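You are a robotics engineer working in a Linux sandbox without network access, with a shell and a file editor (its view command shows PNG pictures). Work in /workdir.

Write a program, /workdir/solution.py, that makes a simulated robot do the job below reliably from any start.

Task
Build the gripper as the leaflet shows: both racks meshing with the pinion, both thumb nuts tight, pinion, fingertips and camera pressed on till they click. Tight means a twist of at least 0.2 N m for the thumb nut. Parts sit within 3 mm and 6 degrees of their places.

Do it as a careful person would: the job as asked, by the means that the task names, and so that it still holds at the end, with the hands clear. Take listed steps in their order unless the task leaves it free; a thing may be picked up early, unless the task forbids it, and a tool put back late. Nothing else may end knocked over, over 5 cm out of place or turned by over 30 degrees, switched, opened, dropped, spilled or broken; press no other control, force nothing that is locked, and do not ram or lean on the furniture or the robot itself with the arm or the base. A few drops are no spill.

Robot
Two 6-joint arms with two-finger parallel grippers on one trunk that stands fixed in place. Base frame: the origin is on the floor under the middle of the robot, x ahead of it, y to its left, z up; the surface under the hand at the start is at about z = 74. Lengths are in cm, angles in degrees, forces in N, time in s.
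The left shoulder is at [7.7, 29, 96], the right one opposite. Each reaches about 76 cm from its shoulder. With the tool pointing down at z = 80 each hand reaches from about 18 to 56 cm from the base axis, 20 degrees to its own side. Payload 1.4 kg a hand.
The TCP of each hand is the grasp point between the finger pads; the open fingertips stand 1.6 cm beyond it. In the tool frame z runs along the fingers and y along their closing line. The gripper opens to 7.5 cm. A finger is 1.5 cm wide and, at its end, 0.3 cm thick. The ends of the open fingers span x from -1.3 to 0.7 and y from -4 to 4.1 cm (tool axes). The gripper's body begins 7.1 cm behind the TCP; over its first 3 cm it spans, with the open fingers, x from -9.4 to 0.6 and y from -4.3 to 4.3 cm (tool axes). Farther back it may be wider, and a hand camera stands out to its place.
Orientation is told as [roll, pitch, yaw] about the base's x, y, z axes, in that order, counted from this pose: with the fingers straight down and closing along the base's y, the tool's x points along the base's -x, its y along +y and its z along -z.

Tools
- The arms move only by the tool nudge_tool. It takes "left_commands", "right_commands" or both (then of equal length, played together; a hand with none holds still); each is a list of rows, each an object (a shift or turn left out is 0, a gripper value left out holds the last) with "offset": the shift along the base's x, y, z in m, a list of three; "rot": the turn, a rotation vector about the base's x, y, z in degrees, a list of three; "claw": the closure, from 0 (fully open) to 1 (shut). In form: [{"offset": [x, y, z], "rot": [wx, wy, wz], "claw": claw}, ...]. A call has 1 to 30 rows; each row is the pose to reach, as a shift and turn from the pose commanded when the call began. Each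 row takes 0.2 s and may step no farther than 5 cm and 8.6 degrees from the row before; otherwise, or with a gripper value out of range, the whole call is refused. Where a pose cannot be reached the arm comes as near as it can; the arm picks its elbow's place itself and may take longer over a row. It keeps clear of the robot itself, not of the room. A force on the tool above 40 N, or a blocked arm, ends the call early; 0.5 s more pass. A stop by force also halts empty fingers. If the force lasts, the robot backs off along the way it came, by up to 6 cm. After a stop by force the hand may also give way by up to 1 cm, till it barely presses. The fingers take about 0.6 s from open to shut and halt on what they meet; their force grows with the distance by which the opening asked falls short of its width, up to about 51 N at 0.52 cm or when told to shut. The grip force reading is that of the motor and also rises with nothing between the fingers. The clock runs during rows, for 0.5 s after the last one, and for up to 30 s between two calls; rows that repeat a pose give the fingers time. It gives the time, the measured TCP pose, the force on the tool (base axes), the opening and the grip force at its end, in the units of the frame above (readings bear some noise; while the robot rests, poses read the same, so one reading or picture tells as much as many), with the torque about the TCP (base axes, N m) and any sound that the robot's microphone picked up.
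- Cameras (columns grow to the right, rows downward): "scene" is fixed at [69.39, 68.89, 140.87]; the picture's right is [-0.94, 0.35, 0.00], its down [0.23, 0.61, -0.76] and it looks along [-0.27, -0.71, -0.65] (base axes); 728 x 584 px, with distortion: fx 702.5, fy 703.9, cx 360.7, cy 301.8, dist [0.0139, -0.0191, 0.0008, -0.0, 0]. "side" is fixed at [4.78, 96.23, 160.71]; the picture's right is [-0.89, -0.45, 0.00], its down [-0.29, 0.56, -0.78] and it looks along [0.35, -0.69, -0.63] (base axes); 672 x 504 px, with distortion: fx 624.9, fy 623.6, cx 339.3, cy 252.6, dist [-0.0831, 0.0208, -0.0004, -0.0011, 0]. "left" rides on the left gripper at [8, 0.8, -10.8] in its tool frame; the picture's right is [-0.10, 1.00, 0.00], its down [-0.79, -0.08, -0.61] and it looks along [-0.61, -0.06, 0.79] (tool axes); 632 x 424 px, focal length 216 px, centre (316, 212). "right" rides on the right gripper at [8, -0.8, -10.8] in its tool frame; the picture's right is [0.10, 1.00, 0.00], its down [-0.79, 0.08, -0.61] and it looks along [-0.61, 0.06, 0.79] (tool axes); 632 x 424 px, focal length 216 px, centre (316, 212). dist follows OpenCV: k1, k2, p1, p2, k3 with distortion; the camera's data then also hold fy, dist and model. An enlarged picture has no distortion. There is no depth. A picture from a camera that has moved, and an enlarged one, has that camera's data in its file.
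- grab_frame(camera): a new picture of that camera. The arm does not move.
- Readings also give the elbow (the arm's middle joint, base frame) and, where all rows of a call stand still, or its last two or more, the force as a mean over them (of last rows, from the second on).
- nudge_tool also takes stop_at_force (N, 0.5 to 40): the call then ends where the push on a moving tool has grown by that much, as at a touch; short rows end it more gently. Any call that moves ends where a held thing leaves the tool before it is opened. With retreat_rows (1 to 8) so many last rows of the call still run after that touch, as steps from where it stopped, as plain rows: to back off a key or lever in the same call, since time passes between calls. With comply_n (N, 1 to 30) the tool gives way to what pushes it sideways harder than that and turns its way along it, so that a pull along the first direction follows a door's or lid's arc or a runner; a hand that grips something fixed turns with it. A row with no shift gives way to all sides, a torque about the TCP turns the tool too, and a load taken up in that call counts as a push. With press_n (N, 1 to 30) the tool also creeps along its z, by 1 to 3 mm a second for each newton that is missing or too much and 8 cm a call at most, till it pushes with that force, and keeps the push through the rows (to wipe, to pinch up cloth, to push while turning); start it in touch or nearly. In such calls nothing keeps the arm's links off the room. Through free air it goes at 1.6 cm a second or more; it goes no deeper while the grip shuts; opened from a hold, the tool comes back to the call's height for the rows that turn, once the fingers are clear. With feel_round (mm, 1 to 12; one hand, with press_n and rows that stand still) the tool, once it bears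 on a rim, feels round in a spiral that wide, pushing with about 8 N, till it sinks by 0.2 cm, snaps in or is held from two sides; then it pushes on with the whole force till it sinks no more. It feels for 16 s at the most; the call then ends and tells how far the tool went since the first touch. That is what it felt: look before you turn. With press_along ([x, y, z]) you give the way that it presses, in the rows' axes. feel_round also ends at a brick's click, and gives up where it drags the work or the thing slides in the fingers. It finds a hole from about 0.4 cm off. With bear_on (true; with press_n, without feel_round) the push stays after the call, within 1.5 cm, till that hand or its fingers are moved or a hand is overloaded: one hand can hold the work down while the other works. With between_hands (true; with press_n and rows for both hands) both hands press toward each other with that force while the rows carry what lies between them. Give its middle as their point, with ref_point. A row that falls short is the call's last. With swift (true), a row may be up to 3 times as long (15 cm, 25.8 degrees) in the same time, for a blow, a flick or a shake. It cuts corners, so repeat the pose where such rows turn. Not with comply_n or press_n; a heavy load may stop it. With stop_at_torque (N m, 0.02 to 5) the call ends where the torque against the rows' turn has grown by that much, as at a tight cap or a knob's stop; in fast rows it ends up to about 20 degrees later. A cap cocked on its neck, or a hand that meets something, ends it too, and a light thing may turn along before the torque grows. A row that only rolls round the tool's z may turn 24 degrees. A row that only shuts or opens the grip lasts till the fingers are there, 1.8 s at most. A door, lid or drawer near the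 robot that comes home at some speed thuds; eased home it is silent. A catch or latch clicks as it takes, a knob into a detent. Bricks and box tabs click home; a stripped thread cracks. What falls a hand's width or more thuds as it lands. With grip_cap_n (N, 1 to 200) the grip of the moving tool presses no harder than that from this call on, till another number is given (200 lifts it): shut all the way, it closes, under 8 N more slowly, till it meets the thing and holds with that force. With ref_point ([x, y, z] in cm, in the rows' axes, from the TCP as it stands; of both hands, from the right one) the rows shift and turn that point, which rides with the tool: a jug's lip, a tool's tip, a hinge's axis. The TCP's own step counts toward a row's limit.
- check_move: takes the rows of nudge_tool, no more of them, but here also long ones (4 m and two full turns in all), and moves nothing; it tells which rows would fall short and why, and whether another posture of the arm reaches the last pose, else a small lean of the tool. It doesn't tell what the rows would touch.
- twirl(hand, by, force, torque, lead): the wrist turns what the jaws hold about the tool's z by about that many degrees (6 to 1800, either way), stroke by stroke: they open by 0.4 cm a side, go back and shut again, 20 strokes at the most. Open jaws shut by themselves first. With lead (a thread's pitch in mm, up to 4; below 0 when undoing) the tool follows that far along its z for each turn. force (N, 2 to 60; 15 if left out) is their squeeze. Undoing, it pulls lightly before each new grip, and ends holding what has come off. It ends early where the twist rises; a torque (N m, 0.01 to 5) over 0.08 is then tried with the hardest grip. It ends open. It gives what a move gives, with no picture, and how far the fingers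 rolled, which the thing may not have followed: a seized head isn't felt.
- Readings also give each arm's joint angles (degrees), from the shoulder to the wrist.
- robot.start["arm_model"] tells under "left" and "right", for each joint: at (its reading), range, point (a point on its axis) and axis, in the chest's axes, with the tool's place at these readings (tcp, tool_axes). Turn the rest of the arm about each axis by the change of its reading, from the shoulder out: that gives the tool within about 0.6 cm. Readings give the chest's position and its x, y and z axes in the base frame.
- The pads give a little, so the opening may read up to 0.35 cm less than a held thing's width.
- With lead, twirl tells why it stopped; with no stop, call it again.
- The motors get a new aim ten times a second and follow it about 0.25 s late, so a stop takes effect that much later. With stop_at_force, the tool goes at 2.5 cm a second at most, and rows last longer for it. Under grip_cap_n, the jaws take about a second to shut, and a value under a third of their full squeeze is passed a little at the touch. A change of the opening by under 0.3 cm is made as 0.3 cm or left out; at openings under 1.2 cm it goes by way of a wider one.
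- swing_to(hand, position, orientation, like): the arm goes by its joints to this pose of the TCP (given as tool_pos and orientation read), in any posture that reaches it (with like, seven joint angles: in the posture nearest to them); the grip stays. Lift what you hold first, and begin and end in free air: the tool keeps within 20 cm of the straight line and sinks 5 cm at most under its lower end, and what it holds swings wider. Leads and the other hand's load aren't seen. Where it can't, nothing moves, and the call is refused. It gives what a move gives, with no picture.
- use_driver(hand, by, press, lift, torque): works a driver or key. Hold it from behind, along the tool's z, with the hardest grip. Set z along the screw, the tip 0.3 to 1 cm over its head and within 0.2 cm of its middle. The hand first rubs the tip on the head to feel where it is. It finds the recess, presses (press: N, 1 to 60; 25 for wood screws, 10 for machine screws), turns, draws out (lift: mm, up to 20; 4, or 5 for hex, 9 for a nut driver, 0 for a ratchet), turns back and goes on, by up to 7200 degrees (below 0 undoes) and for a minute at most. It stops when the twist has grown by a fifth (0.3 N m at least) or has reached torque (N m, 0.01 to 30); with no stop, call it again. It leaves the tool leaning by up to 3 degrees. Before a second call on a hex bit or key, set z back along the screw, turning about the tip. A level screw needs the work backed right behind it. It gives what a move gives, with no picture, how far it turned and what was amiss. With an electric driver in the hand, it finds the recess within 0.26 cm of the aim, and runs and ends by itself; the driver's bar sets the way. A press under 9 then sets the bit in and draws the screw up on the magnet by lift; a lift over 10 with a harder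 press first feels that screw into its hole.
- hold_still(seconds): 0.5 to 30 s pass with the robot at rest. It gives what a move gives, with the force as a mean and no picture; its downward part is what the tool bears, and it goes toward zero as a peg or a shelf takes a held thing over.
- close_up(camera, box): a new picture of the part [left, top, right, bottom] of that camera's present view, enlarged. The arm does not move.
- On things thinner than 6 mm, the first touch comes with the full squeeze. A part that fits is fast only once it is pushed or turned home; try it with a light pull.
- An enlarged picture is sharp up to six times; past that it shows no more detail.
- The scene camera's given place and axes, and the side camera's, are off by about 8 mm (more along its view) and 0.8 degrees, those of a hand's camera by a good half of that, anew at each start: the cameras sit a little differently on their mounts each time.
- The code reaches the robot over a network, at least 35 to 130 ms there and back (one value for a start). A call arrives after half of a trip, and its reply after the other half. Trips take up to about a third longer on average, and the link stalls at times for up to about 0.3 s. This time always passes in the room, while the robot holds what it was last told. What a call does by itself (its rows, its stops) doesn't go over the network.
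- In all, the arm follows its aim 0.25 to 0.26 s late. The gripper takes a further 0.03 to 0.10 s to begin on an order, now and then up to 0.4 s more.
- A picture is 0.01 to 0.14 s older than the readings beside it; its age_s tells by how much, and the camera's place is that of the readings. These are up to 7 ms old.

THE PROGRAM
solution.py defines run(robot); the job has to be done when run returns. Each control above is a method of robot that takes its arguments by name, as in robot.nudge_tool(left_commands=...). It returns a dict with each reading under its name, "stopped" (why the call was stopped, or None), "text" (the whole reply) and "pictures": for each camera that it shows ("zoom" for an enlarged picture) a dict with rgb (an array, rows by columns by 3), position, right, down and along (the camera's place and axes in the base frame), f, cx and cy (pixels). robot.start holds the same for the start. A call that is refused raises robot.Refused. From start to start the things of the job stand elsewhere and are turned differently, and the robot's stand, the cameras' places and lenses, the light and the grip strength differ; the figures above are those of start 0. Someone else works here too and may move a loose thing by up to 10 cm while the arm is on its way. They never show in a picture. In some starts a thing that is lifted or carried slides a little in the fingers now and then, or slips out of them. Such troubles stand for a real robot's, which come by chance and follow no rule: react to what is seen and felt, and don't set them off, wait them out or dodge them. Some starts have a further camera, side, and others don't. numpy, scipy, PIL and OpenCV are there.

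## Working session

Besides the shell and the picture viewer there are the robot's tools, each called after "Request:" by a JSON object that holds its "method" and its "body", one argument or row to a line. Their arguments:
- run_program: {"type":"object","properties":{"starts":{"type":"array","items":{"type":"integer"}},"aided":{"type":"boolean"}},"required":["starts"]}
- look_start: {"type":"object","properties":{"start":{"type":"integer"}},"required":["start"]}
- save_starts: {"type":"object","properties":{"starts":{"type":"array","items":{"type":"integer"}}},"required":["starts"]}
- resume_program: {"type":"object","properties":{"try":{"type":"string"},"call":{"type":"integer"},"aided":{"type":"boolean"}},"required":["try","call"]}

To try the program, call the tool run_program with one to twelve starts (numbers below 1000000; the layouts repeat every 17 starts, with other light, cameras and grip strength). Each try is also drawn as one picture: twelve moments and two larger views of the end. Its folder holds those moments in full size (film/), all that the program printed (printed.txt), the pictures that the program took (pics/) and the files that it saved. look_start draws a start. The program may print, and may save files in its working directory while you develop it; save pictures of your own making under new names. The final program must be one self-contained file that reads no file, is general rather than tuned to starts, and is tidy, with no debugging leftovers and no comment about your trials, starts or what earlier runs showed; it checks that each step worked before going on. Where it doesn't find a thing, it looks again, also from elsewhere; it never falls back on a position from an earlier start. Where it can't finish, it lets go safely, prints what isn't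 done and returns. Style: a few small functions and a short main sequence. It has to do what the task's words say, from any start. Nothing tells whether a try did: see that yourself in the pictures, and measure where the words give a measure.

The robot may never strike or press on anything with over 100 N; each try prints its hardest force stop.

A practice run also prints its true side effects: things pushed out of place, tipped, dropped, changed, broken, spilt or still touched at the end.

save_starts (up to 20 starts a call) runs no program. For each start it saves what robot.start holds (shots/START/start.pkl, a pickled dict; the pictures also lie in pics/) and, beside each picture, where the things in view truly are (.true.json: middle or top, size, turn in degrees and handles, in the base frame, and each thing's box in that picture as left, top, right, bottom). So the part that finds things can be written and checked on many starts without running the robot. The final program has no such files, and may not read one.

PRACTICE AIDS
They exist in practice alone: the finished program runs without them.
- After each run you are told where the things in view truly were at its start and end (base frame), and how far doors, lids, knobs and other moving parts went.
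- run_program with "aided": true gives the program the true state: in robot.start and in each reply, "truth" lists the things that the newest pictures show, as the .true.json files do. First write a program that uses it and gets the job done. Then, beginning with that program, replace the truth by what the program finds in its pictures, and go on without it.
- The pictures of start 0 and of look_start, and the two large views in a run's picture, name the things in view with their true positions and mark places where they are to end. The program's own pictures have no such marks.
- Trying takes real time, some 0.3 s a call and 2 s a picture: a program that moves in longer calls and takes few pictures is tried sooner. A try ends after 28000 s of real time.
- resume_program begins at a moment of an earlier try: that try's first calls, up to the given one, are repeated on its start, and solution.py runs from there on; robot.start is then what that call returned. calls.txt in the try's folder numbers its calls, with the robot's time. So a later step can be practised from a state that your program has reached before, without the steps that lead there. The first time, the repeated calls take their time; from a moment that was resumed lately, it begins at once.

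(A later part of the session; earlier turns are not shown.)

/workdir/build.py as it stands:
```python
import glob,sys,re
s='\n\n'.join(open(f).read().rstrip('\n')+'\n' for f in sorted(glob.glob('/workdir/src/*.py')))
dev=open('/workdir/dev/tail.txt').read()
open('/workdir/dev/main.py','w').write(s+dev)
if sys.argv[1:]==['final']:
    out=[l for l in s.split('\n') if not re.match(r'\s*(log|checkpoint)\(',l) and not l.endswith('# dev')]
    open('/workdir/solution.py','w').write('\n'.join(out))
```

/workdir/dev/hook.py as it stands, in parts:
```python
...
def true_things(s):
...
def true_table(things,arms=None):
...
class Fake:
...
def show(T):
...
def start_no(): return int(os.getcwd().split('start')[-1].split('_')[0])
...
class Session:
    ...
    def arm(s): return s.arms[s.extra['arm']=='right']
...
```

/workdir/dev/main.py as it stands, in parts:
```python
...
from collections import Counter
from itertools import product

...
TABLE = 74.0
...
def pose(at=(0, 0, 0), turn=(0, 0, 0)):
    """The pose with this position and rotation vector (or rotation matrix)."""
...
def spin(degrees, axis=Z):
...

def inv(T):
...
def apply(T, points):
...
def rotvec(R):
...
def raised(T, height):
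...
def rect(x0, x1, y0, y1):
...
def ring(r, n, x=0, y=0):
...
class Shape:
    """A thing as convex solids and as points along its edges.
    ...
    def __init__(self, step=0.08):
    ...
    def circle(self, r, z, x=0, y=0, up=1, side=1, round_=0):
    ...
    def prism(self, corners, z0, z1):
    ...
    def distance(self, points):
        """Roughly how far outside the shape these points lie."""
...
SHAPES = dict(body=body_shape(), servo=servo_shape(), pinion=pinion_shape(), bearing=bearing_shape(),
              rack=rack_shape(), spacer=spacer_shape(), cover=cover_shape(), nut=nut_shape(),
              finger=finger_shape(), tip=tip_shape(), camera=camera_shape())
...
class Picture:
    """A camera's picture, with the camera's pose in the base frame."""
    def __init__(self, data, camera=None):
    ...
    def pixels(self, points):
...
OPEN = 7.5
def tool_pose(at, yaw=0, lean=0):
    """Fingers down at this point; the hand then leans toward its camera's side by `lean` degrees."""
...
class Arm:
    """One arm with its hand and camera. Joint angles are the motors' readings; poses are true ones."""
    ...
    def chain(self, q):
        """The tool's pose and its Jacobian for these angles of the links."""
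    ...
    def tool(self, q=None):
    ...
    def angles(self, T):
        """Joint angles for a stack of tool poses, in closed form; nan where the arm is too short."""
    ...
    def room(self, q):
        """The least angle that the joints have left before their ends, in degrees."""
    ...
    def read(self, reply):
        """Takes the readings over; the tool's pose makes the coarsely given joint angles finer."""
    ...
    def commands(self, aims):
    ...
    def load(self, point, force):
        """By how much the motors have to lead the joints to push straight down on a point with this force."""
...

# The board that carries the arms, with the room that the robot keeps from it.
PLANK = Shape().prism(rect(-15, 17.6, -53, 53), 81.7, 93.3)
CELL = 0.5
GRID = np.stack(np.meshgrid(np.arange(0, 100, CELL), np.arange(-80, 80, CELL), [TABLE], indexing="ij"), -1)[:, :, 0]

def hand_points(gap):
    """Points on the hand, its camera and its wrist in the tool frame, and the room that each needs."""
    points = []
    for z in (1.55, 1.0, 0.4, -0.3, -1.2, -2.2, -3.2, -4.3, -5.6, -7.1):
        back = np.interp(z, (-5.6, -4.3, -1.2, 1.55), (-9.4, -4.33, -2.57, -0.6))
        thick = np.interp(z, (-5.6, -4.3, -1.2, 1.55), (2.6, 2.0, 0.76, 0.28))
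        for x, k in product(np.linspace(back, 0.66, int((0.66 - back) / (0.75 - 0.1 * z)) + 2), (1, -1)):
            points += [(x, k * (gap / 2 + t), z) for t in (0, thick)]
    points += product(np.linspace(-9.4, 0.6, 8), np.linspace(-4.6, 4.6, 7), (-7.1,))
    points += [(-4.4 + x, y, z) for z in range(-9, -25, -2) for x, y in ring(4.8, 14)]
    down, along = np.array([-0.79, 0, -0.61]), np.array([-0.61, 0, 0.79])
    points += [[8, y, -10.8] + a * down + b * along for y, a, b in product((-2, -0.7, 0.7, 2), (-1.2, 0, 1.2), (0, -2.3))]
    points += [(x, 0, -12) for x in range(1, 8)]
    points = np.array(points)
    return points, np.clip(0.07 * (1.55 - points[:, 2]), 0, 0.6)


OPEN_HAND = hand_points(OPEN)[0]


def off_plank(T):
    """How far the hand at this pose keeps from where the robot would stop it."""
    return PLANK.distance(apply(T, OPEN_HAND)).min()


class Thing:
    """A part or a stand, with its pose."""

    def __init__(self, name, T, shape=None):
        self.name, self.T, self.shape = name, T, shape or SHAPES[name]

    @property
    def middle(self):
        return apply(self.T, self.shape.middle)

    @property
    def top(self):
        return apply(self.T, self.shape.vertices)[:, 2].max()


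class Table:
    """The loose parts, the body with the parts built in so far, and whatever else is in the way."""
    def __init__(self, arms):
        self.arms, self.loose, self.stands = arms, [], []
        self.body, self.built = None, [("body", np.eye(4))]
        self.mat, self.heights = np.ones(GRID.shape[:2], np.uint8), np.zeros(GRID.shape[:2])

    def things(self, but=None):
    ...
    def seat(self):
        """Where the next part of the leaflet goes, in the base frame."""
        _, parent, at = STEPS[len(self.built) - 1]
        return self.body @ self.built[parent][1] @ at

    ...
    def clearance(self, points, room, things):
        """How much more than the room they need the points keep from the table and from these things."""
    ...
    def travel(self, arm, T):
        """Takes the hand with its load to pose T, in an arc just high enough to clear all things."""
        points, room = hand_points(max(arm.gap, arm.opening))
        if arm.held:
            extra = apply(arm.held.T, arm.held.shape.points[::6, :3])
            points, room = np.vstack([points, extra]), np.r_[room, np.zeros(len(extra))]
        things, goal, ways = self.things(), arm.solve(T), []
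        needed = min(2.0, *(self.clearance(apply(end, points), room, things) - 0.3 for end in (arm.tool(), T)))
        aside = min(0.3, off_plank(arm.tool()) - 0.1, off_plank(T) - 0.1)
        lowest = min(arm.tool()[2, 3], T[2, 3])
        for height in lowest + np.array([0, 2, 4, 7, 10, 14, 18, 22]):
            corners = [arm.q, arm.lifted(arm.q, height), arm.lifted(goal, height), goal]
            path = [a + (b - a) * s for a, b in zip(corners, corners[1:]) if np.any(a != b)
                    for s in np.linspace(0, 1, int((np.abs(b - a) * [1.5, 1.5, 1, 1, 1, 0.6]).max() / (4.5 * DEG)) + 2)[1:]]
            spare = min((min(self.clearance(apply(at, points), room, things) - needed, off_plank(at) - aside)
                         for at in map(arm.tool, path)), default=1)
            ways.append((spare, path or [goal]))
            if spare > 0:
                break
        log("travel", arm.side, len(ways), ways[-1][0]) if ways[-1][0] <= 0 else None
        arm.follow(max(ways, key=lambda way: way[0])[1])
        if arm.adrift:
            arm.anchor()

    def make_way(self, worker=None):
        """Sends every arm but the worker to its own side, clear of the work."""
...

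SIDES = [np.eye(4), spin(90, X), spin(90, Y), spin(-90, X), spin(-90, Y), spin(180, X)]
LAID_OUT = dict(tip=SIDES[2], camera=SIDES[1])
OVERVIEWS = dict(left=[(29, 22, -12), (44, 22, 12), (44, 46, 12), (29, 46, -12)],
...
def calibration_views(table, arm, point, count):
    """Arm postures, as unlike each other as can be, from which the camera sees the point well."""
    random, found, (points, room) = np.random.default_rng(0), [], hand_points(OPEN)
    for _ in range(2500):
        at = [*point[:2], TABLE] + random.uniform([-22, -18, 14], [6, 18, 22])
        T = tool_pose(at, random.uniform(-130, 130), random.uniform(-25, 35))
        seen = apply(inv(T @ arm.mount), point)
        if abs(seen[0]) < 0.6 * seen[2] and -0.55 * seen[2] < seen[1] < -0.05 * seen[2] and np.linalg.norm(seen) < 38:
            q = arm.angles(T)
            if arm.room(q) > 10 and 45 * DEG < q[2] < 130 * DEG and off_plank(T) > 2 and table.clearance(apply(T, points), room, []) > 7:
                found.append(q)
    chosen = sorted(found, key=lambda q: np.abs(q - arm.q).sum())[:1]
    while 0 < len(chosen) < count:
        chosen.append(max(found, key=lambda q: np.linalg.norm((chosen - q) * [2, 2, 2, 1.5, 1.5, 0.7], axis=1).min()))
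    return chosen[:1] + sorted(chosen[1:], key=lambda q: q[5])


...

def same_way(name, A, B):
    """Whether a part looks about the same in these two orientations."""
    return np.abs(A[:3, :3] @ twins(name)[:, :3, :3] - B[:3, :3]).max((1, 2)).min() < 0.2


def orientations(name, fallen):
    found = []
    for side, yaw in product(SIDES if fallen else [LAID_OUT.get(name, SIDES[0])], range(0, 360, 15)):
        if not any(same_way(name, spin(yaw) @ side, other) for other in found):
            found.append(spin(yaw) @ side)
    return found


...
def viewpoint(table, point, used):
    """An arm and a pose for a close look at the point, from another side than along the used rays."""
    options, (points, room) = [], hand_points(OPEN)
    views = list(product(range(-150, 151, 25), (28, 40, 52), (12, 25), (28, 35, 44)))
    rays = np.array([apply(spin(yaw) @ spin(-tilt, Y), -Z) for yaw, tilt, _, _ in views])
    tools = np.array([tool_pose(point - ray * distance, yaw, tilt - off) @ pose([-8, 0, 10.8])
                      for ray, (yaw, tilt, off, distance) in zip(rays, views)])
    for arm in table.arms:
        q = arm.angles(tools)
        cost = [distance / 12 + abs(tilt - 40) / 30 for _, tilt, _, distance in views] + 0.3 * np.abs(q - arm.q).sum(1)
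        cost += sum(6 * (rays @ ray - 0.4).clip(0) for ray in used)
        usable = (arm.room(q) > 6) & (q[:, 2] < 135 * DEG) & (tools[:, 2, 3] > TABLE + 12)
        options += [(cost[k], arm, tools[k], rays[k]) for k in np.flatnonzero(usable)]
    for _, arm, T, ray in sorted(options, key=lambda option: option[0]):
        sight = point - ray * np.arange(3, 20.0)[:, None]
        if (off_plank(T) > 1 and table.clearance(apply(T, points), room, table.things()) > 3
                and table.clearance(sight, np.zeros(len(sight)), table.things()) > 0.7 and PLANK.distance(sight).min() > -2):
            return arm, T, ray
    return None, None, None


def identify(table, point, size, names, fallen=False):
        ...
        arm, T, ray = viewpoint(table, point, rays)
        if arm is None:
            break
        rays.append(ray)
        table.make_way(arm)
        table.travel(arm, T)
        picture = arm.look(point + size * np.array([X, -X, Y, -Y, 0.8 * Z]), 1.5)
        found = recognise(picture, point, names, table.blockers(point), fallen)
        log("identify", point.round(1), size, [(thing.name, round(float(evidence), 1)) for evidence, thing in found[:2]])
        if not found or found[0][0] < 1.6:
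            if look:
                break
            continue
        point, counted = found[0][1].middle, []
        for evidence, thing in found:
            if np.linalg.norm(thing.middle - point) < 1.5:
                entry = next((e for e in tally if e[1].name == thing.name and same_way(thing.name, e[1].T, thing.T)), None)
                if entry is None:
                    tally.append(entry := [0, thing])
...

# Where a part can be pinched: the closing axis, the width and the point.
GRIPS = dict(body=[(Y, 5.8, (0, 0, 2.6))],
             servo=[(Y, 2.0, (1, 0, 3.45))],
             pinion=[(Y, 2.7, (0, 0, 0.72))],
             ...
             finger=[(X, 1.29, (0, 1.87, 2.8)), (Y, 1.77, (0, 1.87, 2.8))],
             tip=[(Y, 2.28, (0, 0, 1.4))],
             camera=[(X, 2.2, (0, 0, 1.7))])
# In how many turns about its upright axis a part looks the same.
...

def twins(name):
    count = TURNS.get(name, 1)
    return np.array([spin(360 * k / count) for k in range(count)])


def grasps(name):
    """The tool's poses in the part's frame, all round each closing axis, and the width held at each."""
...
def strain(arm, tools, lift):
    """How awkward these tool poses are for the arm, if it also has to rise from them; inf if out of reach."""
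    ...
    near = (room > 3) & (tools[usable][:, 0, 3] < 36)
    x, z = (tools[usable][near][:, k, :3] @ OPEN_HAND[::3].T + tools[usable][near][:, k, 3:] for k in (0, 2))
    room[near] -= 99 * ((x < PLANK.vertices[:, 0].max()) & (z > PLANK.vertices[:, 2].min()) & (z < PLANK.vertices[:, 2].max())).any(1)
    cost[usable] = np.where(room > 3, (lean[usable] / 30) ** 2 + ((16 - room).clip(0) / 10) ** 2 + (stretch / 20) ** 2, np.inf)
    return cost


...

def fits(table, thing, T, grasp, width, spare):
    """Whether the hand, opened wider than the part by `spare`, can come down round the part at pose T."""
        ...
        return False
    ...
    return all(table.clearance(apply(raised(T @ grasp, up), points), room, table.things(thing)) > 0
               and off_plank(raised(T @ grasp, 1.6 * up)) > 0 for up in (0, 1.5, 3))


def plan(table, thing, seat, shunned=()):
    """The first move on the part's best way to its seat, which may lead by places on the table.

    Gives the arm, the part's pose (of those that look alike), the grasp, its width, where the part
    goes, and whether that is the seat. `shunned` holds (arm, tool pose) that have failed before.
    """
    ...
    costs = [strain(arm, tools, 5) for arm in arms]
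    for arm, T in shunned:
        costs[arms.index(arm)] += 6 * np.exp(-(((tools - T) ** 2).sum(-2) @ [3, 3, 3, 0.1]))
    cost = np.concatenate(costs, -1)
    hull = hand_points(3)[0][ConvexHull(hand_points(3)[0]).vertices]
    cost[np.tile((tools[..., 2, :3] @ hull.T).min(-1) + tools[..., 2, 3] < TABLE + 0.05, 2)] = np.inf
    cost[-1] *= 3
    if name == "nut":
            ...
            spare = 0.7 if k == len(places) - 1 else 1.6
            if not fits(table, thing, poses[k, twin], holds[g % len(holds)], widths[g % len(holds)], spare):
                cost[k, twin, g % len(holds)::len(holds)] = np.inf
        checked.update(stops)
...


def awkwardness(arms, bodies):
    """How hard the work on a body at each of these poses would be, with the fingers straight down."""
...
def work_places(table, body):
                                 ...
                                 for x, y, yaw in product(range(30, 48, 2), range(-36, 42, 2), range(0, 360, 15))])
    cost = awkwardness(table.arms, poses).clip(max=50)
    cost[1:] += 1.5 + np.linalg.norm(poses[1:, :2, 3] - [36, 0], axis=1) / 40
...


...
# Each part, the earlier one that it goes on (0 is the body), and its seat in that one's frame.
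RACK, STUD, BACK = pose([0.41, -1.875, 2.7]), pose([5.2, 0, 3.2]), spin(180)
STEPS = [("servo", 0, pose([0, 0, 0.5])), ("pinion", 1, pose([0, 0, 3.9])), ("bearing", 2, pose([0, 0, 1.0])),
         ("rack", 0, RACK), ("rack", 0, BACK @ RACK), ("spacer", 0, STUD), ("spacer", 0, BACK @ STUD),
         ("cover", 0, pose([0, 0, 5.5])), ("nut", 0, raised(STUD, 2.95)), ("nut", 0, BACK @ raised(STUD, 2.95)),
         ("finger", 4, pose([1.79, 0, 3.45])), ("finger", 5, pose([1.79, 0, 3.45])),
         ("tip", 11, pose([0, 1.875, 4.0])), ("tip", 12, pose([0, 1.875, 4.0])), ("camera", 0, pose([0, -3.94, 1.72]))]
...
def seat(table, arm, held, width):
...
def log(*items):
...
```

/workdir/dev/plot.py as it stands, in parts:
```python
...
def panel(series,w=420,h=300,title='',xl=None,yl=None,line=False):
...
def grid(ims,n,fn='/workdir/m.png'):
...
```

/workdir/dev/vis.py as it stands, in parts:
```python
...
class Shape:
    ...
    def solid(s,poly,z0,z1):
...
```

```bash
cd /workdir && python3 build.py && cd dev && cat > p13.py <<'E'
from hook import *
from main import *
from plot import grid
ims=[]
for d,T,gap in pickle.load(open('../data/hand.pkl','rb')):
    p=Picture(d);im=(255*(p.rgb[...,::-1]/255.)**.6).astype(np.uint8).copy()
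    for uv in p.pixels(apply(T,hand_points(gap)[0])): cv2.circle(im,tuple(np.round(uv).astype(int)),1,(0,255,255),-1)
    ims.append(im[::-1,::-1].copy())
grid(ims,2)
E
python3 p13.py
```

```text
(no output)
```

View /workdir/m.png

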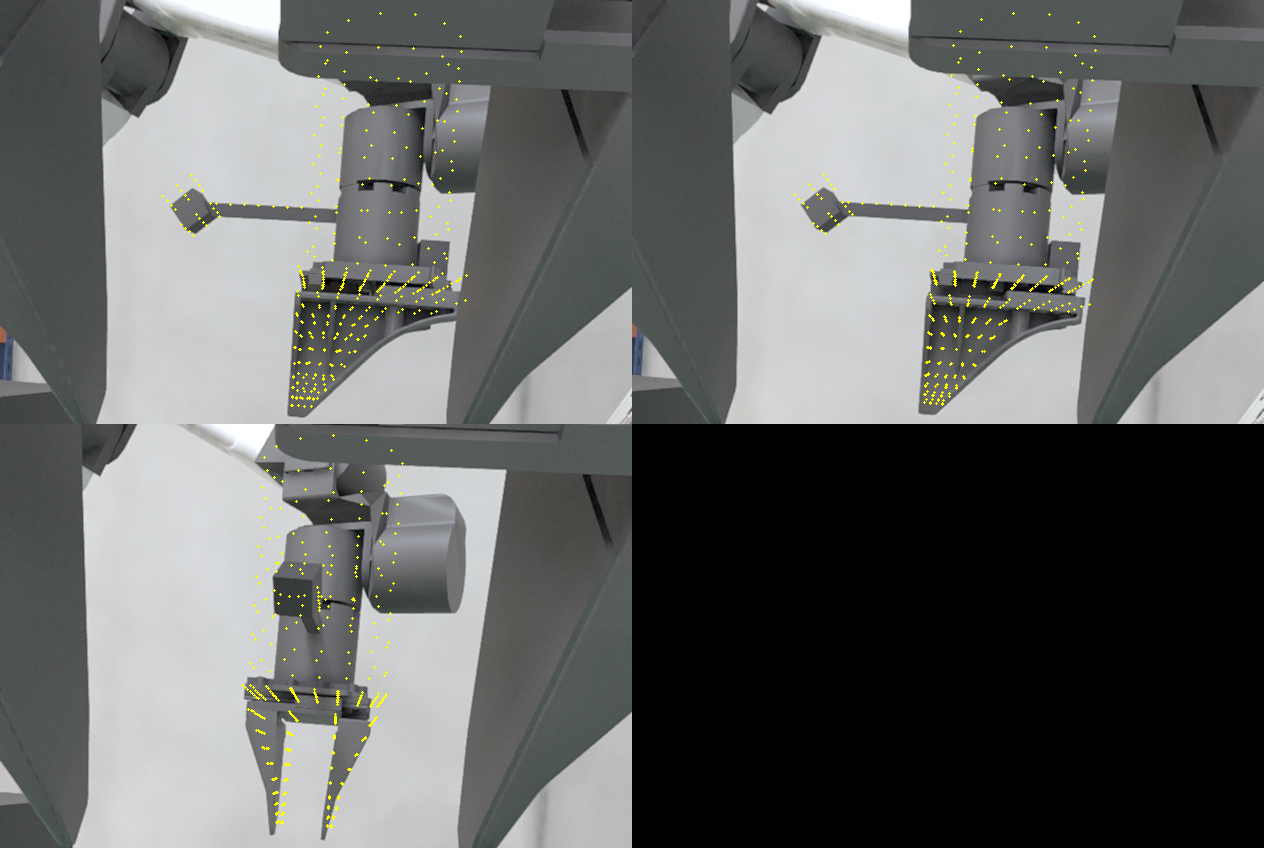

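```bash
cd /workdir && cat > solution.py <<'E'
import sys; sys.path.insert(0,'/workdir/dev')
from hook import *
from main import *
def run(robot):
    tb=Table([Arm(robot,h) for h in('left','right')]);L,R=tb.arms
    tb.make_way(L);L.opening=3.5;tb.travel(L,tool_pose([36,22,TABLE+8],0,0))
    rng=np.random.default_rng(start_no());out=[]
    while len(out)<150:
        T=tool_pose([rng.uniform(15,28),rng.uniform(-5,40),rng.uniform(75.5,81)],rng.uniform(-180,180),rng.uniform(-35,45))
        q=L.angles(T);m=off_plank(T)
        if L.room(q)<4 or not -3.5<m<1.5: continue
        T2=pose([8,0,0])@T;q2=L.angles(T2)
        if L.room(q2)<4: continue
        aims=[L.chain(L.q+(q2-L.q)*s)[0] for s in (.25,.5,.75,1)]+[T]
        try: r=robot.check_move(**L.commands(aims))['text']
        except robot.Refused as e: r='REF '+str(e)
        out.append((T,m,r))
    pickle.dump(out,open(f'/workdir/data/plank{start_no()}.pkl','wb'))
    for T,m,r in out[:4]: print(round(m,2),r[:400])
E
```

```text
(no output)
```

Request:
{"method": "run_program", "body": {
  "starts": [2,10]
}}

```text
start 2: the program ran to its end; ended at 18 s after 152 calls; force stops 0; side effects: none; picture: runs/035_start2/film.png
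truly, at the start (base frame, cm): gripper body middle [42.4, 6.4, 77.8], turned 95.0 degrees; servo middle [19.2, 18.3, 76.2], turned -134.0 degrees; ball bearing middle [31.4, 20.1, 75.5], turned -87.0 degrees; cover plate middle [37.6, -13.4, 75.7], turned 21.0 degrees; gear rack middle [37.7, 26.6, 76.4], turned -72.0 degrees; black spacer middle [22.4, -8.3, 75.1], turned -41.0 degrees; gripper finger middle [28.2, 4.6, 77.0], turned -169.0 degrees; gear rack middle [27.2, 15.8, 76.4], turned -179.0 degrees; black spacer middle [44.2, 32.2, 75.1], turned -70.0 degrees; gripper finger middle [35.1, -30.2, 77.0], turned 83.0 degrees; brass pinion middle [37.1, 16.9, 74.9], turned 140.0 degrees; thumb nut middle [22.5, 8.3, 74.6], turned 122.0 degrees; rubber fingertip middle [51.4, -12.7, 74.7], turned -119.0 degrees; thumb nut middle [28.3, -1.3, 74.6], turned -4.0 degrees; rubber fingertip middle [17.6, -4.4, 74.7], turned -50.0 degrees; wrist camera middle [50.6, -4.8, 74.8], turned -73.0 degrees
truly, at the end (base frame, cm): gripper body middle [42.4, 6.4, 77.8], turned 95.0 degrees; servo middle [19.2, 18.3, 76.2], turned -134.0 degrees; ball bearing middle [31.4, 20.1, 75.5], turned -87.0 degrees; cover plate middle [37.6, -13.4, 75.7], turned 21.0 degrees; gear rack middle [37.7, 26.6, 76.4], turned -72.0 degrees; black spacer middle [22.4, -8.3, 75.1], turned -41.0 degrees; gripper finger middle [28.2, 4.6, 77.0], turned -169.0 degrees; gear rack middle [27.2, 15.8, 76.4], turned -179.0 degrees; black spacer middle [44.2, 32.2, 75.1], turned -70.0 degrees; gripper finger middle [35.1, -30.2, 77.0], turned 83.0 degrees; brass pinion middle [37.1, 16.9, 74.9], turned 140.0 degrees; thumb nut middle [22.5, 8.3, 74.6], turned 122.0 degrees; rubber fingertip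 middle [51.4, -12.7, 74.7], turned -119.0 degrees; thumb nut middle [28.3, -1.3, 74.6], turned -4.0 degrees; rubber fingertip middle [17.6, -4.4, 74.7], turned -50.0 degrees; wrist camera middle [50.6, -4.8, 74.8], turned -73.0 degrees
0.17 every row is in reach
-1.95 every row is in reach
0.52 every row is in reach
-3.35 left hand would fall short: row 5 (row 5: the arm would meet the robot's body; short by 0.9 cm and 0.0 degrees; no clear posture reaches the last pose from here; it does with the tool turned by [1.0, 14.0, 5.0] degrees about the base axes)

start 10: the program ran to its end; ended at 20 s after 153 calls; force stops 0; side effects: none; picture: runs/035_start10/film.png
truly, at the start (base frame, cm): gripper body middle [32.2, 25.4, 77.8], turned -71.0 degrees; servo middle [50.2, 50.8, 76.2], turned -139.0 degrees; ball bearing middle [22.8, 31.1, 75.5], turned -110.0 degrees; cover plate middle [40.3, 3.6, 75.7], turned 6.0 degrees; gear rack middle [28.6, 49.4, 76.4], turned 83.0 degrees; black spacer middle [24.1, 57.7, 75.1], turned -144.0 degrees; gripper finger middle [57.6, 2.7, 77.0], turned -30.0 degrees; gear rack middle [48.4, 31.2, 76.4], turned 40.0 degrees; black spacer middle [17.5, 16.0, 75.1], turned -112.0 degrees; gripper finger middle [29.5, 4.5, 77.0], turned 173.0 degrees; brass pinion middle [22.4, 11.6, 74.9], turned 79.0 degrees; thumb nut middle [38.7, 14.8, 74.6], turned 175.0 degrees; rubber fingertip middle [20.3, -1.3, 74.7], turned 109.0 degrees; thumb nut middle [55.1, -2.6, 74.6], turned 112.0 degrees; rubber fingertip middle [24.6, -4.1, 74.7], turned -149.0 degrees; wrist camera middle [46.1, 41.3, 74.8], turned 98.0 degrees
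truly, at the end (base frame, cm): gripper body middle [32.2, 25.4, 77.8], turned -71.0 degrees; servo middle [50.2, 50.8, 76.2], turned -139.0 degrees; ball bearing middle [22.8, 31.1, 75.5], turned -110.0 degrees; cover plate middle [40.3, 3.6, 75.7], turned 6.0 degrees; gear rack middle [28.6, 49.4, 76.4], turned 83.0 degrees; black spacer middle [24.1, 57.7, 75.1], turned -144.0 degrees; gripper finger middle [57.6, 2.7, 77.0], turned -30.0 degrees; gear rack middle [48.4, 31.2, 76.4], turned 40.0 degrees; black spacer middle [17.5, 16.0, 75.1], turned -112.0 degrees; gripper finger middle [29.5, 4.5, 77.0], turned 173.0 degrees; brass pinion middle [22.4, 11.6, 74.9], turned 79.0 degrees; thumb nut middle [38.7, 14.8, 74.6], turned 175.0 degrees; rubber fingertip middle [20.3, -1.3, 74.7], turned 109.0 degrees; thumb nut middle [55.1, -2.6, 74.6], turned 112.0 degrees; rubber fingertip middle [24.6, -4.1, 74.7], turned -149.0 degrees; wrist camera middle [46.1, 41.3, 74.8], turned 98.0 degrees
-0.47 every row is in reach
-0.84 every row is in reach
-2.05 every row is in reach
-1.88 every row is in reach
```

```bash
cd /workdir/dev && cat > p14.py <<'E'
from hook import *
from main import *
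import re
from plot import *
D=pickle.load(open('../data/plank2.pkl','rb'))+pickle.load(open('../data/plank10.pkl','rb'))
D=[(T,m,r) for T,m,r in D if 'every row' in r or 'row 5 (row 5: the arm would meet' in r]
short=np.array([0 if 'every' in r else float(re.search(r'short by ([\d.]+)',r)[1]) for T,m,r in D]);print(len(D),(short>0).sum())
def pts(gap,r=3.0):
    p=hand_points(gap)[0];w=(p[:,2]<-8.5)&(p[:,0]<.5)
    p[w,0]=-4.4+(p[w,0]+4.4)*r/4.8;p[w,1]*=r/4.8
    return p
def sd(P):
    d=np.c_[P[:,0]-14.3,np.maximum(85-P[:,2],P[:,2]-90)]
    return np.linalg.norm(d.clip(0),axis=1)+d.max(1).clip(max=0)
ims=[]
for gap,r in((7.5,4.8),(7.5,3),(3.5,3)):
    P=pts(gap,r);m=np.array([sd(apply(T,P)).min() for T,_,_ in D]);k=np.array([sd(apply(T,P)).argmin() for T,_,_ in D])
    cam=P[k,0]>3;wr=(P[k,2]<-8.5)&~cam;o=~cam&~wr
    ims.append(panel([(m[s],short[s]) for s in(cam,wr,o)],title=f'{gap} {r} cam blue, wrist red, body green'))
grid(ims,3)
E
python3 p14.py
```

```text
299 63
```

View /workdir/m.png

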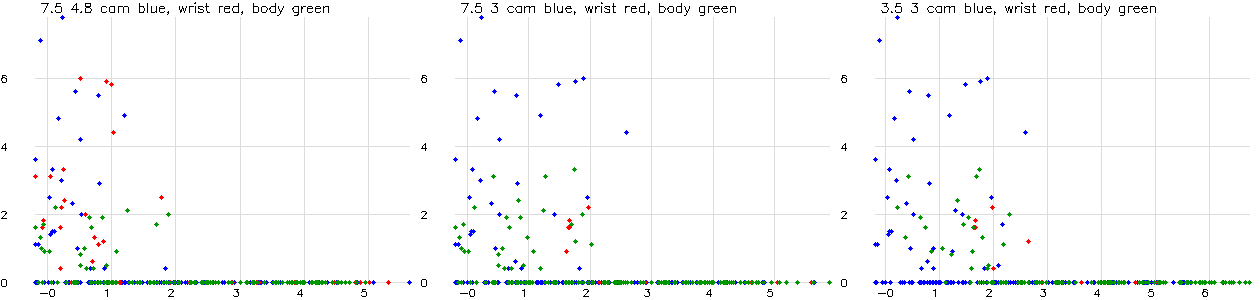

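```bash
cd /workdir && python3 - <<'E'
import re
def sub(fn,a,b,n=1):
    s=open(fn).read();assert s.count(a)>=1,(fn,a);open(fn,'w').write(s.replace(a,b) if n==0 else s.replace(a,b,n))
D='src/d_world.py'
sub(D,'''# The board that carries the arms, with the room that the robot keeps from it.
PLANK = Shape().prism(rect(-15, 17.6, -53, 53), 81.7, 93.3)
''','')
sub(D,"for z in range(-9, -25, -2) for x, y in ring(4.8, 14)]","for z in range(-9, -25, -2) for x, y in ring(3.1 if z > -16 else 4.8, 12)]")
sub(D,'''OPEN_HAND = hand_points(OPEN)[0]


def off_plank(T):
    """How far the hand at this pose keeps from where the robot would stop it."""
    return PLANK.distance(apply(T, OPEN_HAND)).min()
''','''def off_board(points):
    """How far these points are from the board that carries the arms."""
    outside = np.stack([points[..., 0] - 14.3, np.abs(points[..., 2] - 87.5) - 2.5])
    return np.linalg.norm(outside.clip(0), axis=0) + outside.max(0).clip(max=0)


def leeway(arm, q, points):
    """How far these points of the hand keep from where the robot, going by its motors, would stop the arm."""
    return off_board(apply(arm.chain(q)[0], points)).min() - 2.7
''')
sub(D,'''        aside = min(0.3, off_plank(arm.tool()) - 0.1, off_plank(T) - 0.1)''','''        aside = min(1.0, *(leeway(arm, end, points) - 0.1 for end in (arm.q, goal)))''')
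sub(D,'''            spare = min((min(self.clearance(apply(at, points), room, things) - needed, off_plank(at) - aside)
                         for at in map(arm.tool, path)), default=1)''','''            spare = min((min(self.clearance(apply(arm.tool(q), points), room, things) - needed, leeway(arm, q, points) - aside)
                         for q in path), default=1)''')
sub(D,'''    def __init__(self, name, T, shape=None):
        self.name, self.T, self.shape = name, T, shape or SHAPES[name]''','''    def __init__(self, name, T, shape=None, width=None):
        self.name, self.T, self.shape, self.width = name, T, shape or SHAPES[name], width''')
sub(D,'"""A part or a stand, with its pose."""','"""A part or a stand with its pose; a held part has its pose in the tool frame, and the width that is held."""')
sub(D,'''        self.arms, self.loose, self.stands = arms, [], []''','''        self.arms, self.loose, self.stands, self.shunned = arms, [], [], []''')
sub(D,'''        _, parent, at = STEPS[len(self.built) - 1]
        return self.body @ self.built[parent][1] @ at''','''        name, parent, at = STEPS[len(self.built) - 1]
        if name == "rack":
            at = at @ pose(PITCH_RADIUS * rotvec(self.built[2][1])[2] * X)
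        return self.body @ self.built[parent][1] @ at''')
E_='src/e_find.py'
sub(E_,"and off_plank(T) > 2 and table","and leeway(arm, q, points) > 3 and table")
sub(E_,'''        if (off_plank(T) > 1 and table''','''        if (leeway(arm, arm.angles(T), points) > 2 and table''')
sub(E_,"PLANK.distance(sight).min() > -2","off_board(sight).min() > 1.3")
sub(E_,'''SIDES = [np.eye(4), spin(90, X), spin(90, Y), spin(-90, X), spin(-90, Y), spin(180, X)]
LAID_OUT = dict(tip=SIDES[2], camera=SIDES[1])''','''LAID_OUT = dict(tip=spin(90, Y), camera=spin(90, X))''')
sub(E_,'''def same_way(name, A, B):
    """Whether a part looks about the same in these two orientations."""
    return np.abs(A[:3, :3] @ twins(name)[:, :3, :3] - B[:3, :3]).max((1, 2)).min() < 0.2


def orientations(name, fallen):
    found = []
    for side, yaw in product(SIDES if fallen else [LAID_OUT.get(name, SIDES[0])], range(0, 360, 15)):
        if not any(same_way(name, spin(yaw) @ side, other) for other in found):
            found.append(spin(yaw) @ side)
    return found
''','''def same_way(name, A, B, within=0.2):
    """Whether a part looks about the same in these two orientations."""
    return np.abs(A[:3, :3] @ twins(name)[:, :3, :3] - B[:3, :3]).max((1, 2)).min() < within


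@cache
def sides(name):
    """The orientations in which a part can rest on the table, the upright one first."""
    shape, found = SHAPES[name], [np.eye(4)]
    centre = np.average([solid.mean(0) for solid in shape.solids], 0, [ConvexHull(solid).volume for solid in shape.solids])
    planes = ConvexHull(shape.vertices).equations
    for down, offset in zip(planes[:, :3], planes[:, 3]):
        foot = centre - down * (centre @ down + offset)
        others = planes[planes[:, :3] @ down < 0.999]
        stable = (others[:, :3] @ foot + others[:, 3]).max() < -0.02
        known = any((twins(name)[:, :3, :3] @ -side[2, :3] @ down).max() > 0.97 for side in found)
        if stable and not known and not (name in ("spacer", "bearing") and down[2] > 0.9):
            found.append(pose(turn=Rotation.align_vectors([-Z], [down])[0].as_matrix()))
    return found


@cache
def orientations(name, fallen):
    found = []
    for side, yaw in product(sides(name) if fallen else [LAID_OUT.get(name, np.eye(4))], range(0, 360, 15)):
        if not any(same_way(name, spin(yaw) @ side, other, 0.1) for other in found):
            found.append(spin(yaw) @ side)
    return found
''')
sub(E_,'''        log("identify", point.round(1), size, [(thing.name, round(float(evidence), 1)) for evidence, thing in found[:2]])
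        if not found or found[0][0] < 1.6:
''','''        log("identify", point.round(1), size, [(thing.name, round(float(evidence), 1)) for evidence, thing in found[:2]])
        found = [(evidence, thing) for evidence, thing in found if evidence > 1.15 * thing.shape.radius
                 and all(other.shape.distance(apply(inv(other.T), thing.middle)) > 0.3 for other in table.loose)]
        if not found:
''')
sub('src/a_geo.py',"from itertools import product","from functools import cache\nfrom itertools import product")
F='src/f_plan.py'
sub(F,"servo=[(Y, 2.0, (1, 0, 3.45))]","servo=[(Y, 2.0, (1, 0, 3.45)), (X, 5.4, (1, 0, 2.9))]")
sub(F,"tip=[(Y, 2.28, (0, 0, 1.4))]","tip=[(Y, 2.28, (0, 0, 1.4)), (X, 1.49, (0, 0, 1.4)), (Z, 2.5, (0, 0, 1.25))]")
sub(F,"camera=[(X, 2.2, (0, 0, 1.7))])","camera=[(X, 2.2, (0, 0, 1.7)), (Y, 1.6, (0, 0, 1.7)), (Z, 3.2, (0, 0, 1.6))])")
sub(F,"# Where a part can be pinched: the closing axis, the width and the point.","# Where a part can be pinched, the best first: the closing axis, the width and the point.")
sub(F,"def twins(name):","@cache\ndef twins(name):")
sub(F,'''    x, z = (tools[usable][near][:, k, :3] @ OPEN_HAND[::3].T + tools[usable][near][:, k, 3:] for k in (0, 2))
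    room[near] -= 99 * ((x < PLANK.vertices[:, 0].max()) & (z > PLANK.vertices[:, 2].min()) & (z < PLANK.vertices[:, 2].max())).any(1)
''','''    points = hand_points(4)[0][::4] @ tools[usable][near][:, :3, :3].swapaxes(1, 2) + tools[usable][near][:, None, :3, 3]
    room[near] = np.minimum(room[near], 5 * off_board(points).min(1) - 7)
''')
sub(F,'''def fits(table, thing, T, grasp, width, spare):''','''def fits(table, arm, thing, T, grasp, width, spare):''')
sub(F,"and off_plank(raised(T @ grasp, 1.6 * up)) > 0 for","and leeway(arm, arm.angles(raised(T @ grasp, 1.6 * up)), points) > 0 for")
sub(F,"def plan(table, thing, seat, shunned=()):","def plan(table, thing, seat):")
sub(F," `shunned` holds (arm, tool pose) that have failed before.","")
sub(F,"for arm, T in shunned:","for arm, T in table.shunned:")
sub(F,'''    cost = np.concatenate(costs, -1)
''','''    cost = np.concatenate(costs, -1) + np.tile(widths != widths[0], 2) * (0.2 if name in ("rack", "finger") else 1.5)
''')
sub(F,"cost[-1] *= 3","cost[-1] *= 5")
sub(F,'''            if not fits(table, thing, poses[k, twin], holds[g % len(holds)], widths[g % len(holds)], spare):
                cost[k, twin, g % len(holds)::len(holds)] = np.inf''','''            if not fits(table, arms[g // len(holds)], thing, poses[k, twin], holds[g % len(holds)], widths[g % len(holds)], spare):
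                cost[k, twin, g] = np.inf''')
sub(F,'''    cost = awkwardness(table.arms, poses).clip(max=50)''','''    cost = np.max([awkwardness(table.arms, pose(dx * X) @ poses) for dx in (-1.5, 1.5)], 0).clip(max=50)''')
sub(F,"RACK, STUD, BACK =","PITCH_RADIUS = 1.2\nRACK, STUD, BACK =")
sub(D,"def hand_points(gap):","@cache\ndef hand_points(gap):")
E
python3 build.py && cd dev && python3 - <<'E'
from hook import *
from main import *
for n in SHAPES: print(n,[(-s[2,:3]).round(2).tolist() for s in sides(n)],len(orientations(n,False)),len(orientations(n,True)))
E
(python3 t_plan.py 0 1 2 3 4 5 6 7 8 > /tmp/a.txt 2>&1 & python3 t_plan.py 9 10 11 12 13 14 15 16 > /tmp/b.txt 2>&1; wait); cat /tmp/a.txt /tmp/b.txt
```

```text
body [[-0.0, -0.0, -1.0], [0.97, -0.0, 0.25], [-0.97, -0.0, 0.25], [-1.0, -0.0, -0.0], [0.0, 1.0, -0.0], [1.0, -0.0, -0.0], [-0.0, -0.76, 0.65], [0.0, 0.85, 0.52], [0.0, -0.0, 1.0]] 24 216
servo [[-0.0, -0.0, -1.0], [-0.63, -0.0, 0.77], [0.21, -0.0, 0.98], [0.97, -0.0, -0.24], [-0.0, -1.0, -0.0], [-0.97, -0.0, -0.24], [0.0, 1.0, -0.0]] 24 168
pinion [[-0.0, -0.0, -1.0], [0.58, -0.12, 0.81], [-0.2, -0.98, -0.0], [0.0, -0.0, 1.0]] 3 54
bearing [[-0.0, -0.0, -1.0], [-0.97, -0.26, -0.0]] 1 25
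rack [[-0.0, -0.0, -1.0], [-0.0, -1.0, -0.0], [-1.0, -0.0, -0.0], [-0.43, -0.0, 0.9], [1.0, -0.0, -0.0], [0.93, -0.0, 0.37]] 24 144
spacer [[-0.0, -0.0, -1.0], [-0.26, -0.97, -0.0]] 1 25
cover [[-0.0, -0.0, -1.0], [-0.0, -1.0, -0.0], [-1.0, -0.0, -0.0], [0.0, -0.0, 1.0]] 12 72
nut [[-0.0, -0.0, -1.0], [0.71, 0.71, -0.0], [0.72, -0.19, -0.66], [0.0, -0.0, 1.0]] 1 50
finger [[-0.0, -0.0, -1.0], [-0.0, -0.92, 0.38], [0.99, -0.0, 0.12], [-0.99, -0.0, 0.12], [0.0, -0.0, 1.0], [0.0, 1.0, -0.0]] 24 144
tip [[-0.0, -0.0, -1.0], [-0.0, -1.0, -0.0], [1.0, -0.0, -0.0], [0.0, -0.0, 1.0]] 24 72
camera [[-0.0, -0.0, -1.0], [-1.0, -0.0, -0.0], [-0.0, -1.0, -0.0], [0.0, -0.0, 1.0]] 24 72
0 inf (48.80 14.64 74.00 y-6.0 t0.0) -> 0 0.0 (36.00 -24.00 74.00 y0.0 t0.0) n2
    ser 2:0, pin 1:0, bea 2:0, rac 2:5, rac 2:2, spa 2:1, spa 1:7, cov 1:0, nut 2:4, nut 1:0, fin 1:0, fin 2:2, tip 2:5, tip 2:5, cam 3:5 18s
1 0.2 (43.17 17.87 74.00 y-23.0 t0.0) stay
    ser 2:1, pin 1:0, bea 1:0, rac 1:1, rac 1:1, spa 1:0, spa 1:0, cov 1:0, nut 1:1, nut 2:0, fin 1:3, fin 2:2, tip 2:5, tip 2:6, cam 3:5 21s
2 2.5 (41.45 6.32 74.00 y95.0 t0.0) -> 0 0.0 (38.00 2.00 74.00 y60.0 t0.0) n1
    ser 2:2, pin 1:0, bea 1:0, rac 1:0, rac 1:0, spa 1:0, spa 1:0, cov 1:1, nut 1:0, nut 1:0, fin 1:0, fin 1:0, tip 3:6, tip FAIL(18,-4), cam 2:5 20s
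3 inf (30.05 -3.17 74.00 y-94.0 t0.0) -> 0 0.0 (32.00 4.00 74.00 y120.0 t0.0) n1
    ser 2:1, pin 1:3, bea 1:0, rac 1:0, rac 1:0, spa 1:0, spa 1:1, cov 1:0, nut 1:0, nut 1:0, fin 1:1, fin 1:3, tip 2:5, tip 2:5, cam 3:5 16s
4 0.0 (40.92 17.15 74.00 y5.0 t0.0) stay
    ser 1:0, pin 1:6, bea 1:0, rac 1:0, rac 1:6, spa 1:1, spa 1:0, cov 1:3, nut 1:0, nut 2:4, fin 1:0, fin 2:1, tip 3:5, tip 3:11, cam 3:5 18s
5 inf (29.65 16.37 74.00 y-86.0 t0.0) -> 0 0.0 (36.00 2.00 74.00 y-135.0 t0.0) n1
    ser 1:0, pin 1:0, bea 1:0, rac 1:0, rac 1:0, spa 1:0, spa 1:0, cov 1:6, nut 1:0, nut 2:2, fin 1:3, fin 1:1, tip 3:5, tip 2:5, cam 3:7 20s
6 inf (31.25 6.58 74.00 y-85.0 t0.0) -> 0 0.0 (36.00 2.00 74.00 y-135.0 t0.0) n1
    ser 1:0, pin 1:2, bea 1:0, rac 1:0, rac 2:4, spa 1:0, spa 1:0, cov 1:0, nut 1:0, nut 2:4, fin 2:4, fin 2:2, tip 3:5, tip 2:5, cam 3:5 20s
7 0.0 (38.17 20.04 74.00 y119.0 t0.0) stay
    ser 1:0, pin 1:0, bea 1:0, rac 1:0, rac 1:2, spa 1:0, spa 1:0, cov 1:0, nut 1:0, nut 2:0, fin 1:1, fin 2:4, tip 2:7, tip 3:11, camera FAIL(46,32) 17s
8 0.0 (37.23 7.25 74.00 y4.0 t0.0) stay
    ser 2:0, pin 1:0, bea 1:0, rac 1:0, rac 1:1, spa 1:0, spa 1:1, cov 1:0, nut 2:1, nut 1:3, fin 1:0, fin 1:1, tip 3:5, tip 2:5, cam 3:5 13s
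9 inf (46.37 14.79 74.00 y-66.0 t0.0) -> 0 0.0 (34.00 -6.00 74.00 y15.0 t0.0) n1
    ser 1:4, pin 1:0, bea 1:0, rac 1:1, rac 1:3, spa 1:0, spa 1:0, cov 1:1, nut 1:0, nut 1:0, fin 1:1, fin 2:5, tip 3:5, tip 2:6, cam 3:5 20s
10 inf (33.10 25.71 74.00 y-71.0 t0.0) -> 0 0.0 (36.00 -8.00 74.00 y180.0 t0.0) n1
    ser 1:1, pin 1:0, bea 1:0, rac 1:0, rac 2:2, spa 2:4, spa 1:1, cov 1:0, nut 2:1, nut 2:0, fin 1:2, fin 2:4, tip 3:5, tip FAIL(20,-1), cam 3:5 22s
11 inf (60.88 5.15 74.00 y1.0 t0.0) -> 0 0.0 (32.00 -2.00 74.00 y90.0 t0.0) n2
    ser 2:8, pin 1:0, bea 1:0, rac 1:0, rac 1:1, spa 1:0, spa 1:0, cov 1:1, nut 1:0, nut 2:2, fin 1:0, fin 2:4, tip 2:5, tip 3:5, cam 2:5 17s
12 inf (47.93 14.09 74.00 y-103.0 t0.0) -> 0 0.0 (34.00 4.00 74.00 y-150.0 t0.0) n1
    ser 1:2, pin 1:0, bea 1:0, rac 2:4, rac 1:0, spa 1:0, spa 1:6, cov 1:0, nut 1:0, nut 2:2, fin 1:3, fin 2:2, tip 3:5, tip 2:5, cam 3:5 17s
13 inf (52.61 33.28 74.00 y110.0 t0.0) -> 0 0.0 (34.00 -12.00 74.00 y105.0 t0.0) n1
    ser 1:1, pin 1:0, bea 1:1, rac 1:1, rac 1:3, spa 1:0, spa 1:5, cov 1:0, nut 1:0, nut 1:0, fin 1:0, fin 1:0, tip 3:5, tip 3:5, cam 3:6 19s
14 inf (50.54 20.98 74.00 y-97.0 t0.0) -> 0 0.0 (36.00 0.00 74.00 y120.0 t0.0) n1
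    ser 1:6, pin 1:0, bea 1:0, rac 1:0, rac 1:3, spa 1:0, spa 1:0, cov 1:1, nut 1:0, nut 2:0, fin 2:2, fin 2:6, tip 2:5, tip 3:8, cam 3:5 19s
15 inf (56.90 15.95 74.00 y0.0 t0.0) -> 0 0.0 (34.00 -6.00 74.00 y90.0 t0.0) n2
    ser 2:1, pin 1:0, bea 1:0, rac 1:1, rac 1:2, spa 1:0, spa 1:6, cov 1:11, nut 1:0, nut 1:2, fin 2:1, fin 1:3, tip 3:5, tip 3:5, cam 3:5 18s
16 1.3 (39.78 5.84 74.00 y7.0 t0.0) -> 0 0.0 (36.00 4.00 74.00 y30.0 t0.0) n1
    ser 1:1, pin 1:0, bea 1:3, rac 1:0, rac 1:0, spa 1:0, spa 1:0, cov 1:1, nut 1:0, nut 2:0, fin 1:0, fin 1:0, tip 3:5, tip 3:5, cam 2:5 16s
```

```bash
cd /workdir/dev && cat > t_plan4.py <<'E'
from hook import *
from main import *
for s,name,xy in((2,'tip',(18,-4)),(10,'tip',(20,-1)),(7,'camera',(46,32))):
    arms=[Arm(Fake(s),h) for h in('left','right')];tb=true_table(true_things(s),arms)
    tb.loose=[t for t in tb.loose if t.name in('tip','camera')]
    th=min((t for t in tb.loose if t.name==name),key=lambda t:np.linalg.norm(t.middle[:2]-xy));print(s,name,show(th.T),th.T[:3,2])
    H,W=grasps(name)
    for arm in arms:
        for w in twins(name):
            for g,wd in zip(H,W):
                T=th.T@w@g
                if abs(T[2,1])>.15 or T[2,2]>-.47: continue
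                q=arm.angles(T);p,room=hand_points(wd+1.6);c=strain(arm,T[None],5)[0]
                if arm.room(q)>0 and w[0,0]>0 and off_board(apply(T,p)).min()>1.5: print(' ',arm.side,wd,'lean %.0f'%(np.degrees(np.arccos(-T[2,2]))*np.sign(-T[2,0])),'x',T[:2,0].round(1),'room %.0f %.0f'%(arm.room(q),arm.room(arm.angles(raised(T,5)))),np.degrees(q).round(),'c %.1f'%c,'board %.1f %.1f'%(off_board(apply(T,p)).min(),off_board(apply(raised(T,5),p)).min()),'clear %.1f'%tb.clearance(apply(T,p),room,tb.things(th))) if s!=7 else 0
    if s==7:
        for n,_,_ in STEPS[:-1]: tb.built.append((n,inv(tb.body)@tb.seat()))
        for arm in arms:
          for w in twins(name):
            for g,wd in zip(H,W):
                T=tb.seat()@w@g;c=strain(arm,T[None],5)[0]
                if c<9 and w[0,0]>0 and wd==2.2: p,room=hand_points(wd+.7);print(' ',arm.side,wd,'lean %.0f'%(np.degrees(np.arccos(-T[2,2]))*np.sign(-T[2,0])),(inv(tb.body)@T)[:2,0].round(1),'c %.1f'%c,[round(tb.clearance(apply(raised(T,u),p),room,tb.things(th)),2) for u in(0,1.5,3)])
E
python3 t_plan4.py
```

```text
2 tip (18.73 -3.87 74.75 y-155.0 t90.0) [-0.91 -0.42  0.  ]
  left 2.28 lean 60 x [0.5 0.2] room 1 1 [  51.   51.   98.   53.   33. -117.] c inf board 2.4 2.8 clear -2.1
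  left 2.28 lean -60 x [-0.5 -0.2] room 21 21 [44. 68. 87. 57. 36. 53.] c 4.0 board 7.2 4.9 clear -4.3
  left 2.28 lean -50 x [-0.6 -0.3] room 29 29 [46. 60. 95. 47. 44. 62.] c 2.8 board 5.1 4.6 clear -2.4
  left 2.28 lean -40 x [-0.7 -0.3] room 37 37 [ 48.  53. 101.  40.  52.  69.] c 2.2 board 2.8 4.1 clear -0.3
  right 2.28 lean -50 x [-0.6 -0.3] room 2 -3 [51. 74. 67. 86. 71. 17.] c inf board 5.1 4.6 clear -2.4
  right 2.28 lean -40 x [-0.7 -0.3] room 15 9 [52. 63. 80. 73. 73. 21.] c 2.3 board 2.8 4.1 clear -0.3
  right 2.5 lean -60 x [-0.2  0.5] room 15 15 [ 26.  51. 146. -20.  30.  93.] c 4.2 board 3.8 1.9 clear -4.3
  right 2.5 lean -50 x [-0.3  0.6] room 21 21 [ 29.  42. 149. -17.  40.  97.] c 3.6 board 2.8 1.2 clear -2.4
  right 2.5 lean -40 x [-0.3  0.7] room 16 16 [ 34.  34. 151. -12.  51. 102.] c inf board 1.7 0.8 clear -0.3
10 tip (19.05 -1.39 74.75 y4.0 t90.0) [1.   0.07 0.  ]
  left 2.28 lean -30 x [-0.9 -0.1] room 31 24 [48. 55. 88. 57. 67. 48.] c 1.1 board 3.9 5.7 clear -0.0
  left 2.28 lean -40 x [-0.8 -0.1] room 21 15 [46. 64. 78. 67. 61. 42.] c 1.8 board 6.5 7.3 clear -0.5
  left 2.28 lean -50 x [-0.6 -0. ] room 9 4 [44. 74. 66. 79. 55. 36.] c 4.2 board 9.0 7.3 clear -2.4
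  left 2.5 lean 0 x [-0.1  1. ] room 52 43 [ 68.  41. 103.  36.  90. -18.] c 0.9 board 2.5 1.3 clear 0.3
  left 2.5 lean -10 x [-0.1  1. ] room 37 29 [ 69.  49.  89.  51.  93. -17.] c 0.8 board 2.5 1.4 clear 0.2
  left 2.5 lean -20 x [-0.1  0.9] room 22 15 [ 70.  59.  74.  66.  95. -15.] c 1.3 board 2.0 1.5 clear 0.0
  left 2.5 lean -30 x [-0.1  0.9] room 6 -1 [ 71.  71.  56.  82.  97. -13.] c inf board 2.1 1.6 clear 0.0
  left 2.5 lean 20 x [-0.1  0.9] room 48 51 [ 64.  27. 127.   7.  83. -21.] c inf board 1.6 1.1 clear 0.3
  left 2.5 lean 10 x [-0.1  1. ] room 60 56 [ 66.  33. 115.  22.  87. -20.] c 1.8 board 2.0 1.2 clear 0.3
  right 2.28 lean -30 x [-0.9 -0.1] room 29 22 [47. 55. 88. 59. 70. 39.] c 1.1 board 3.9 5.7 clear -0.0
  right 2.28 lean -40 x [-0.8 -0.1] room 17 11 [45. 64. 77. 71. 65. 34.] c 2.0 board 6.5 7.3 clear -0.5
  right 2.28 lean -50 x [-0.6 -0. ] room 5 -0 [44. 75. 64. 83. 61. 28.] c inf board 9.0 7.3 clear -2.4
  right 2.5 lean 0 x [ 0.1 -1. ] room 55 46 [ 67.  36. 111.  33.  90. -27.] c 1.3 board 2.2 0.7 clear 0.3
  right 2.5 lean -10 x [ 0.1 -1. ] room 42 34 [ 69.  44.  99.  46.  94. -25.] c inf board 1.9 0.6 clear 0.3
7 camera (44.54 31.60 74.80 y101.0 t90.0) [0.98 0.19 0.  ]
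  left 2.2 lean 0 [-0.  1.] c 0.0 [np.float64(0.19), np.float64(0.25), np.float64(0.34)]
  left 2.2 lean -10 [-0.  1.] c 0.1 [np.float64(0.32), np.float64(0.38), np.float64(0.32)]
  left 2.2 lean -20 [0.  0.9] c 0.6 [np.float64(0.31), np.float64(0.46), np.float64(0.31)]
  left 2.2 lean 60 [0.  0.5] c 4.0 [np.float64(-0.8), np.float64(-0.8), np.float64(-0.83)]
  left 2.2 lean 50 [-0.   0.6] c 2.8 [np.float64(-0.8), np.float64(-0.8), np.float64(-0.54)]
  left 2.2 lean 40 [-0.   0.8] c 1.8 [np.float64(-0.68), np.float64(-0.76), np.float64(-0.5)]
  left 2.2 lean 30 [0.  0.9] c 1.0 [np.float64(-0.68), np.float64(-0.71), np.float64(-0.5)]
  left 2.2 lean 20 [0.  0.9] c 0.4 [np.float64(-0.68), np.float64(-0.66), np.float64(-0.45)]
  left 2.2 lean 10 [-0.  1.] c 0.1 [np.float64(-0.42), np.float64(0.01), np.float64(0.28)]
  right 2.2 lean 60 [0.  0.5] c 4.0 [np.float64(-0.8), np.float64(-0.8), np.float64(-0.83)]
  right 2.2 lean 50 [-0.   0.6] c 2.8 [np.float64(-0.8), np.float64(-0.8), np.float64(-0.54)]
  right 2.2 lean 40 [-0.   0.8] c 2.0 [np.float64(-0.68), np.float64(-0.76), np.float64(-0.5)]
```

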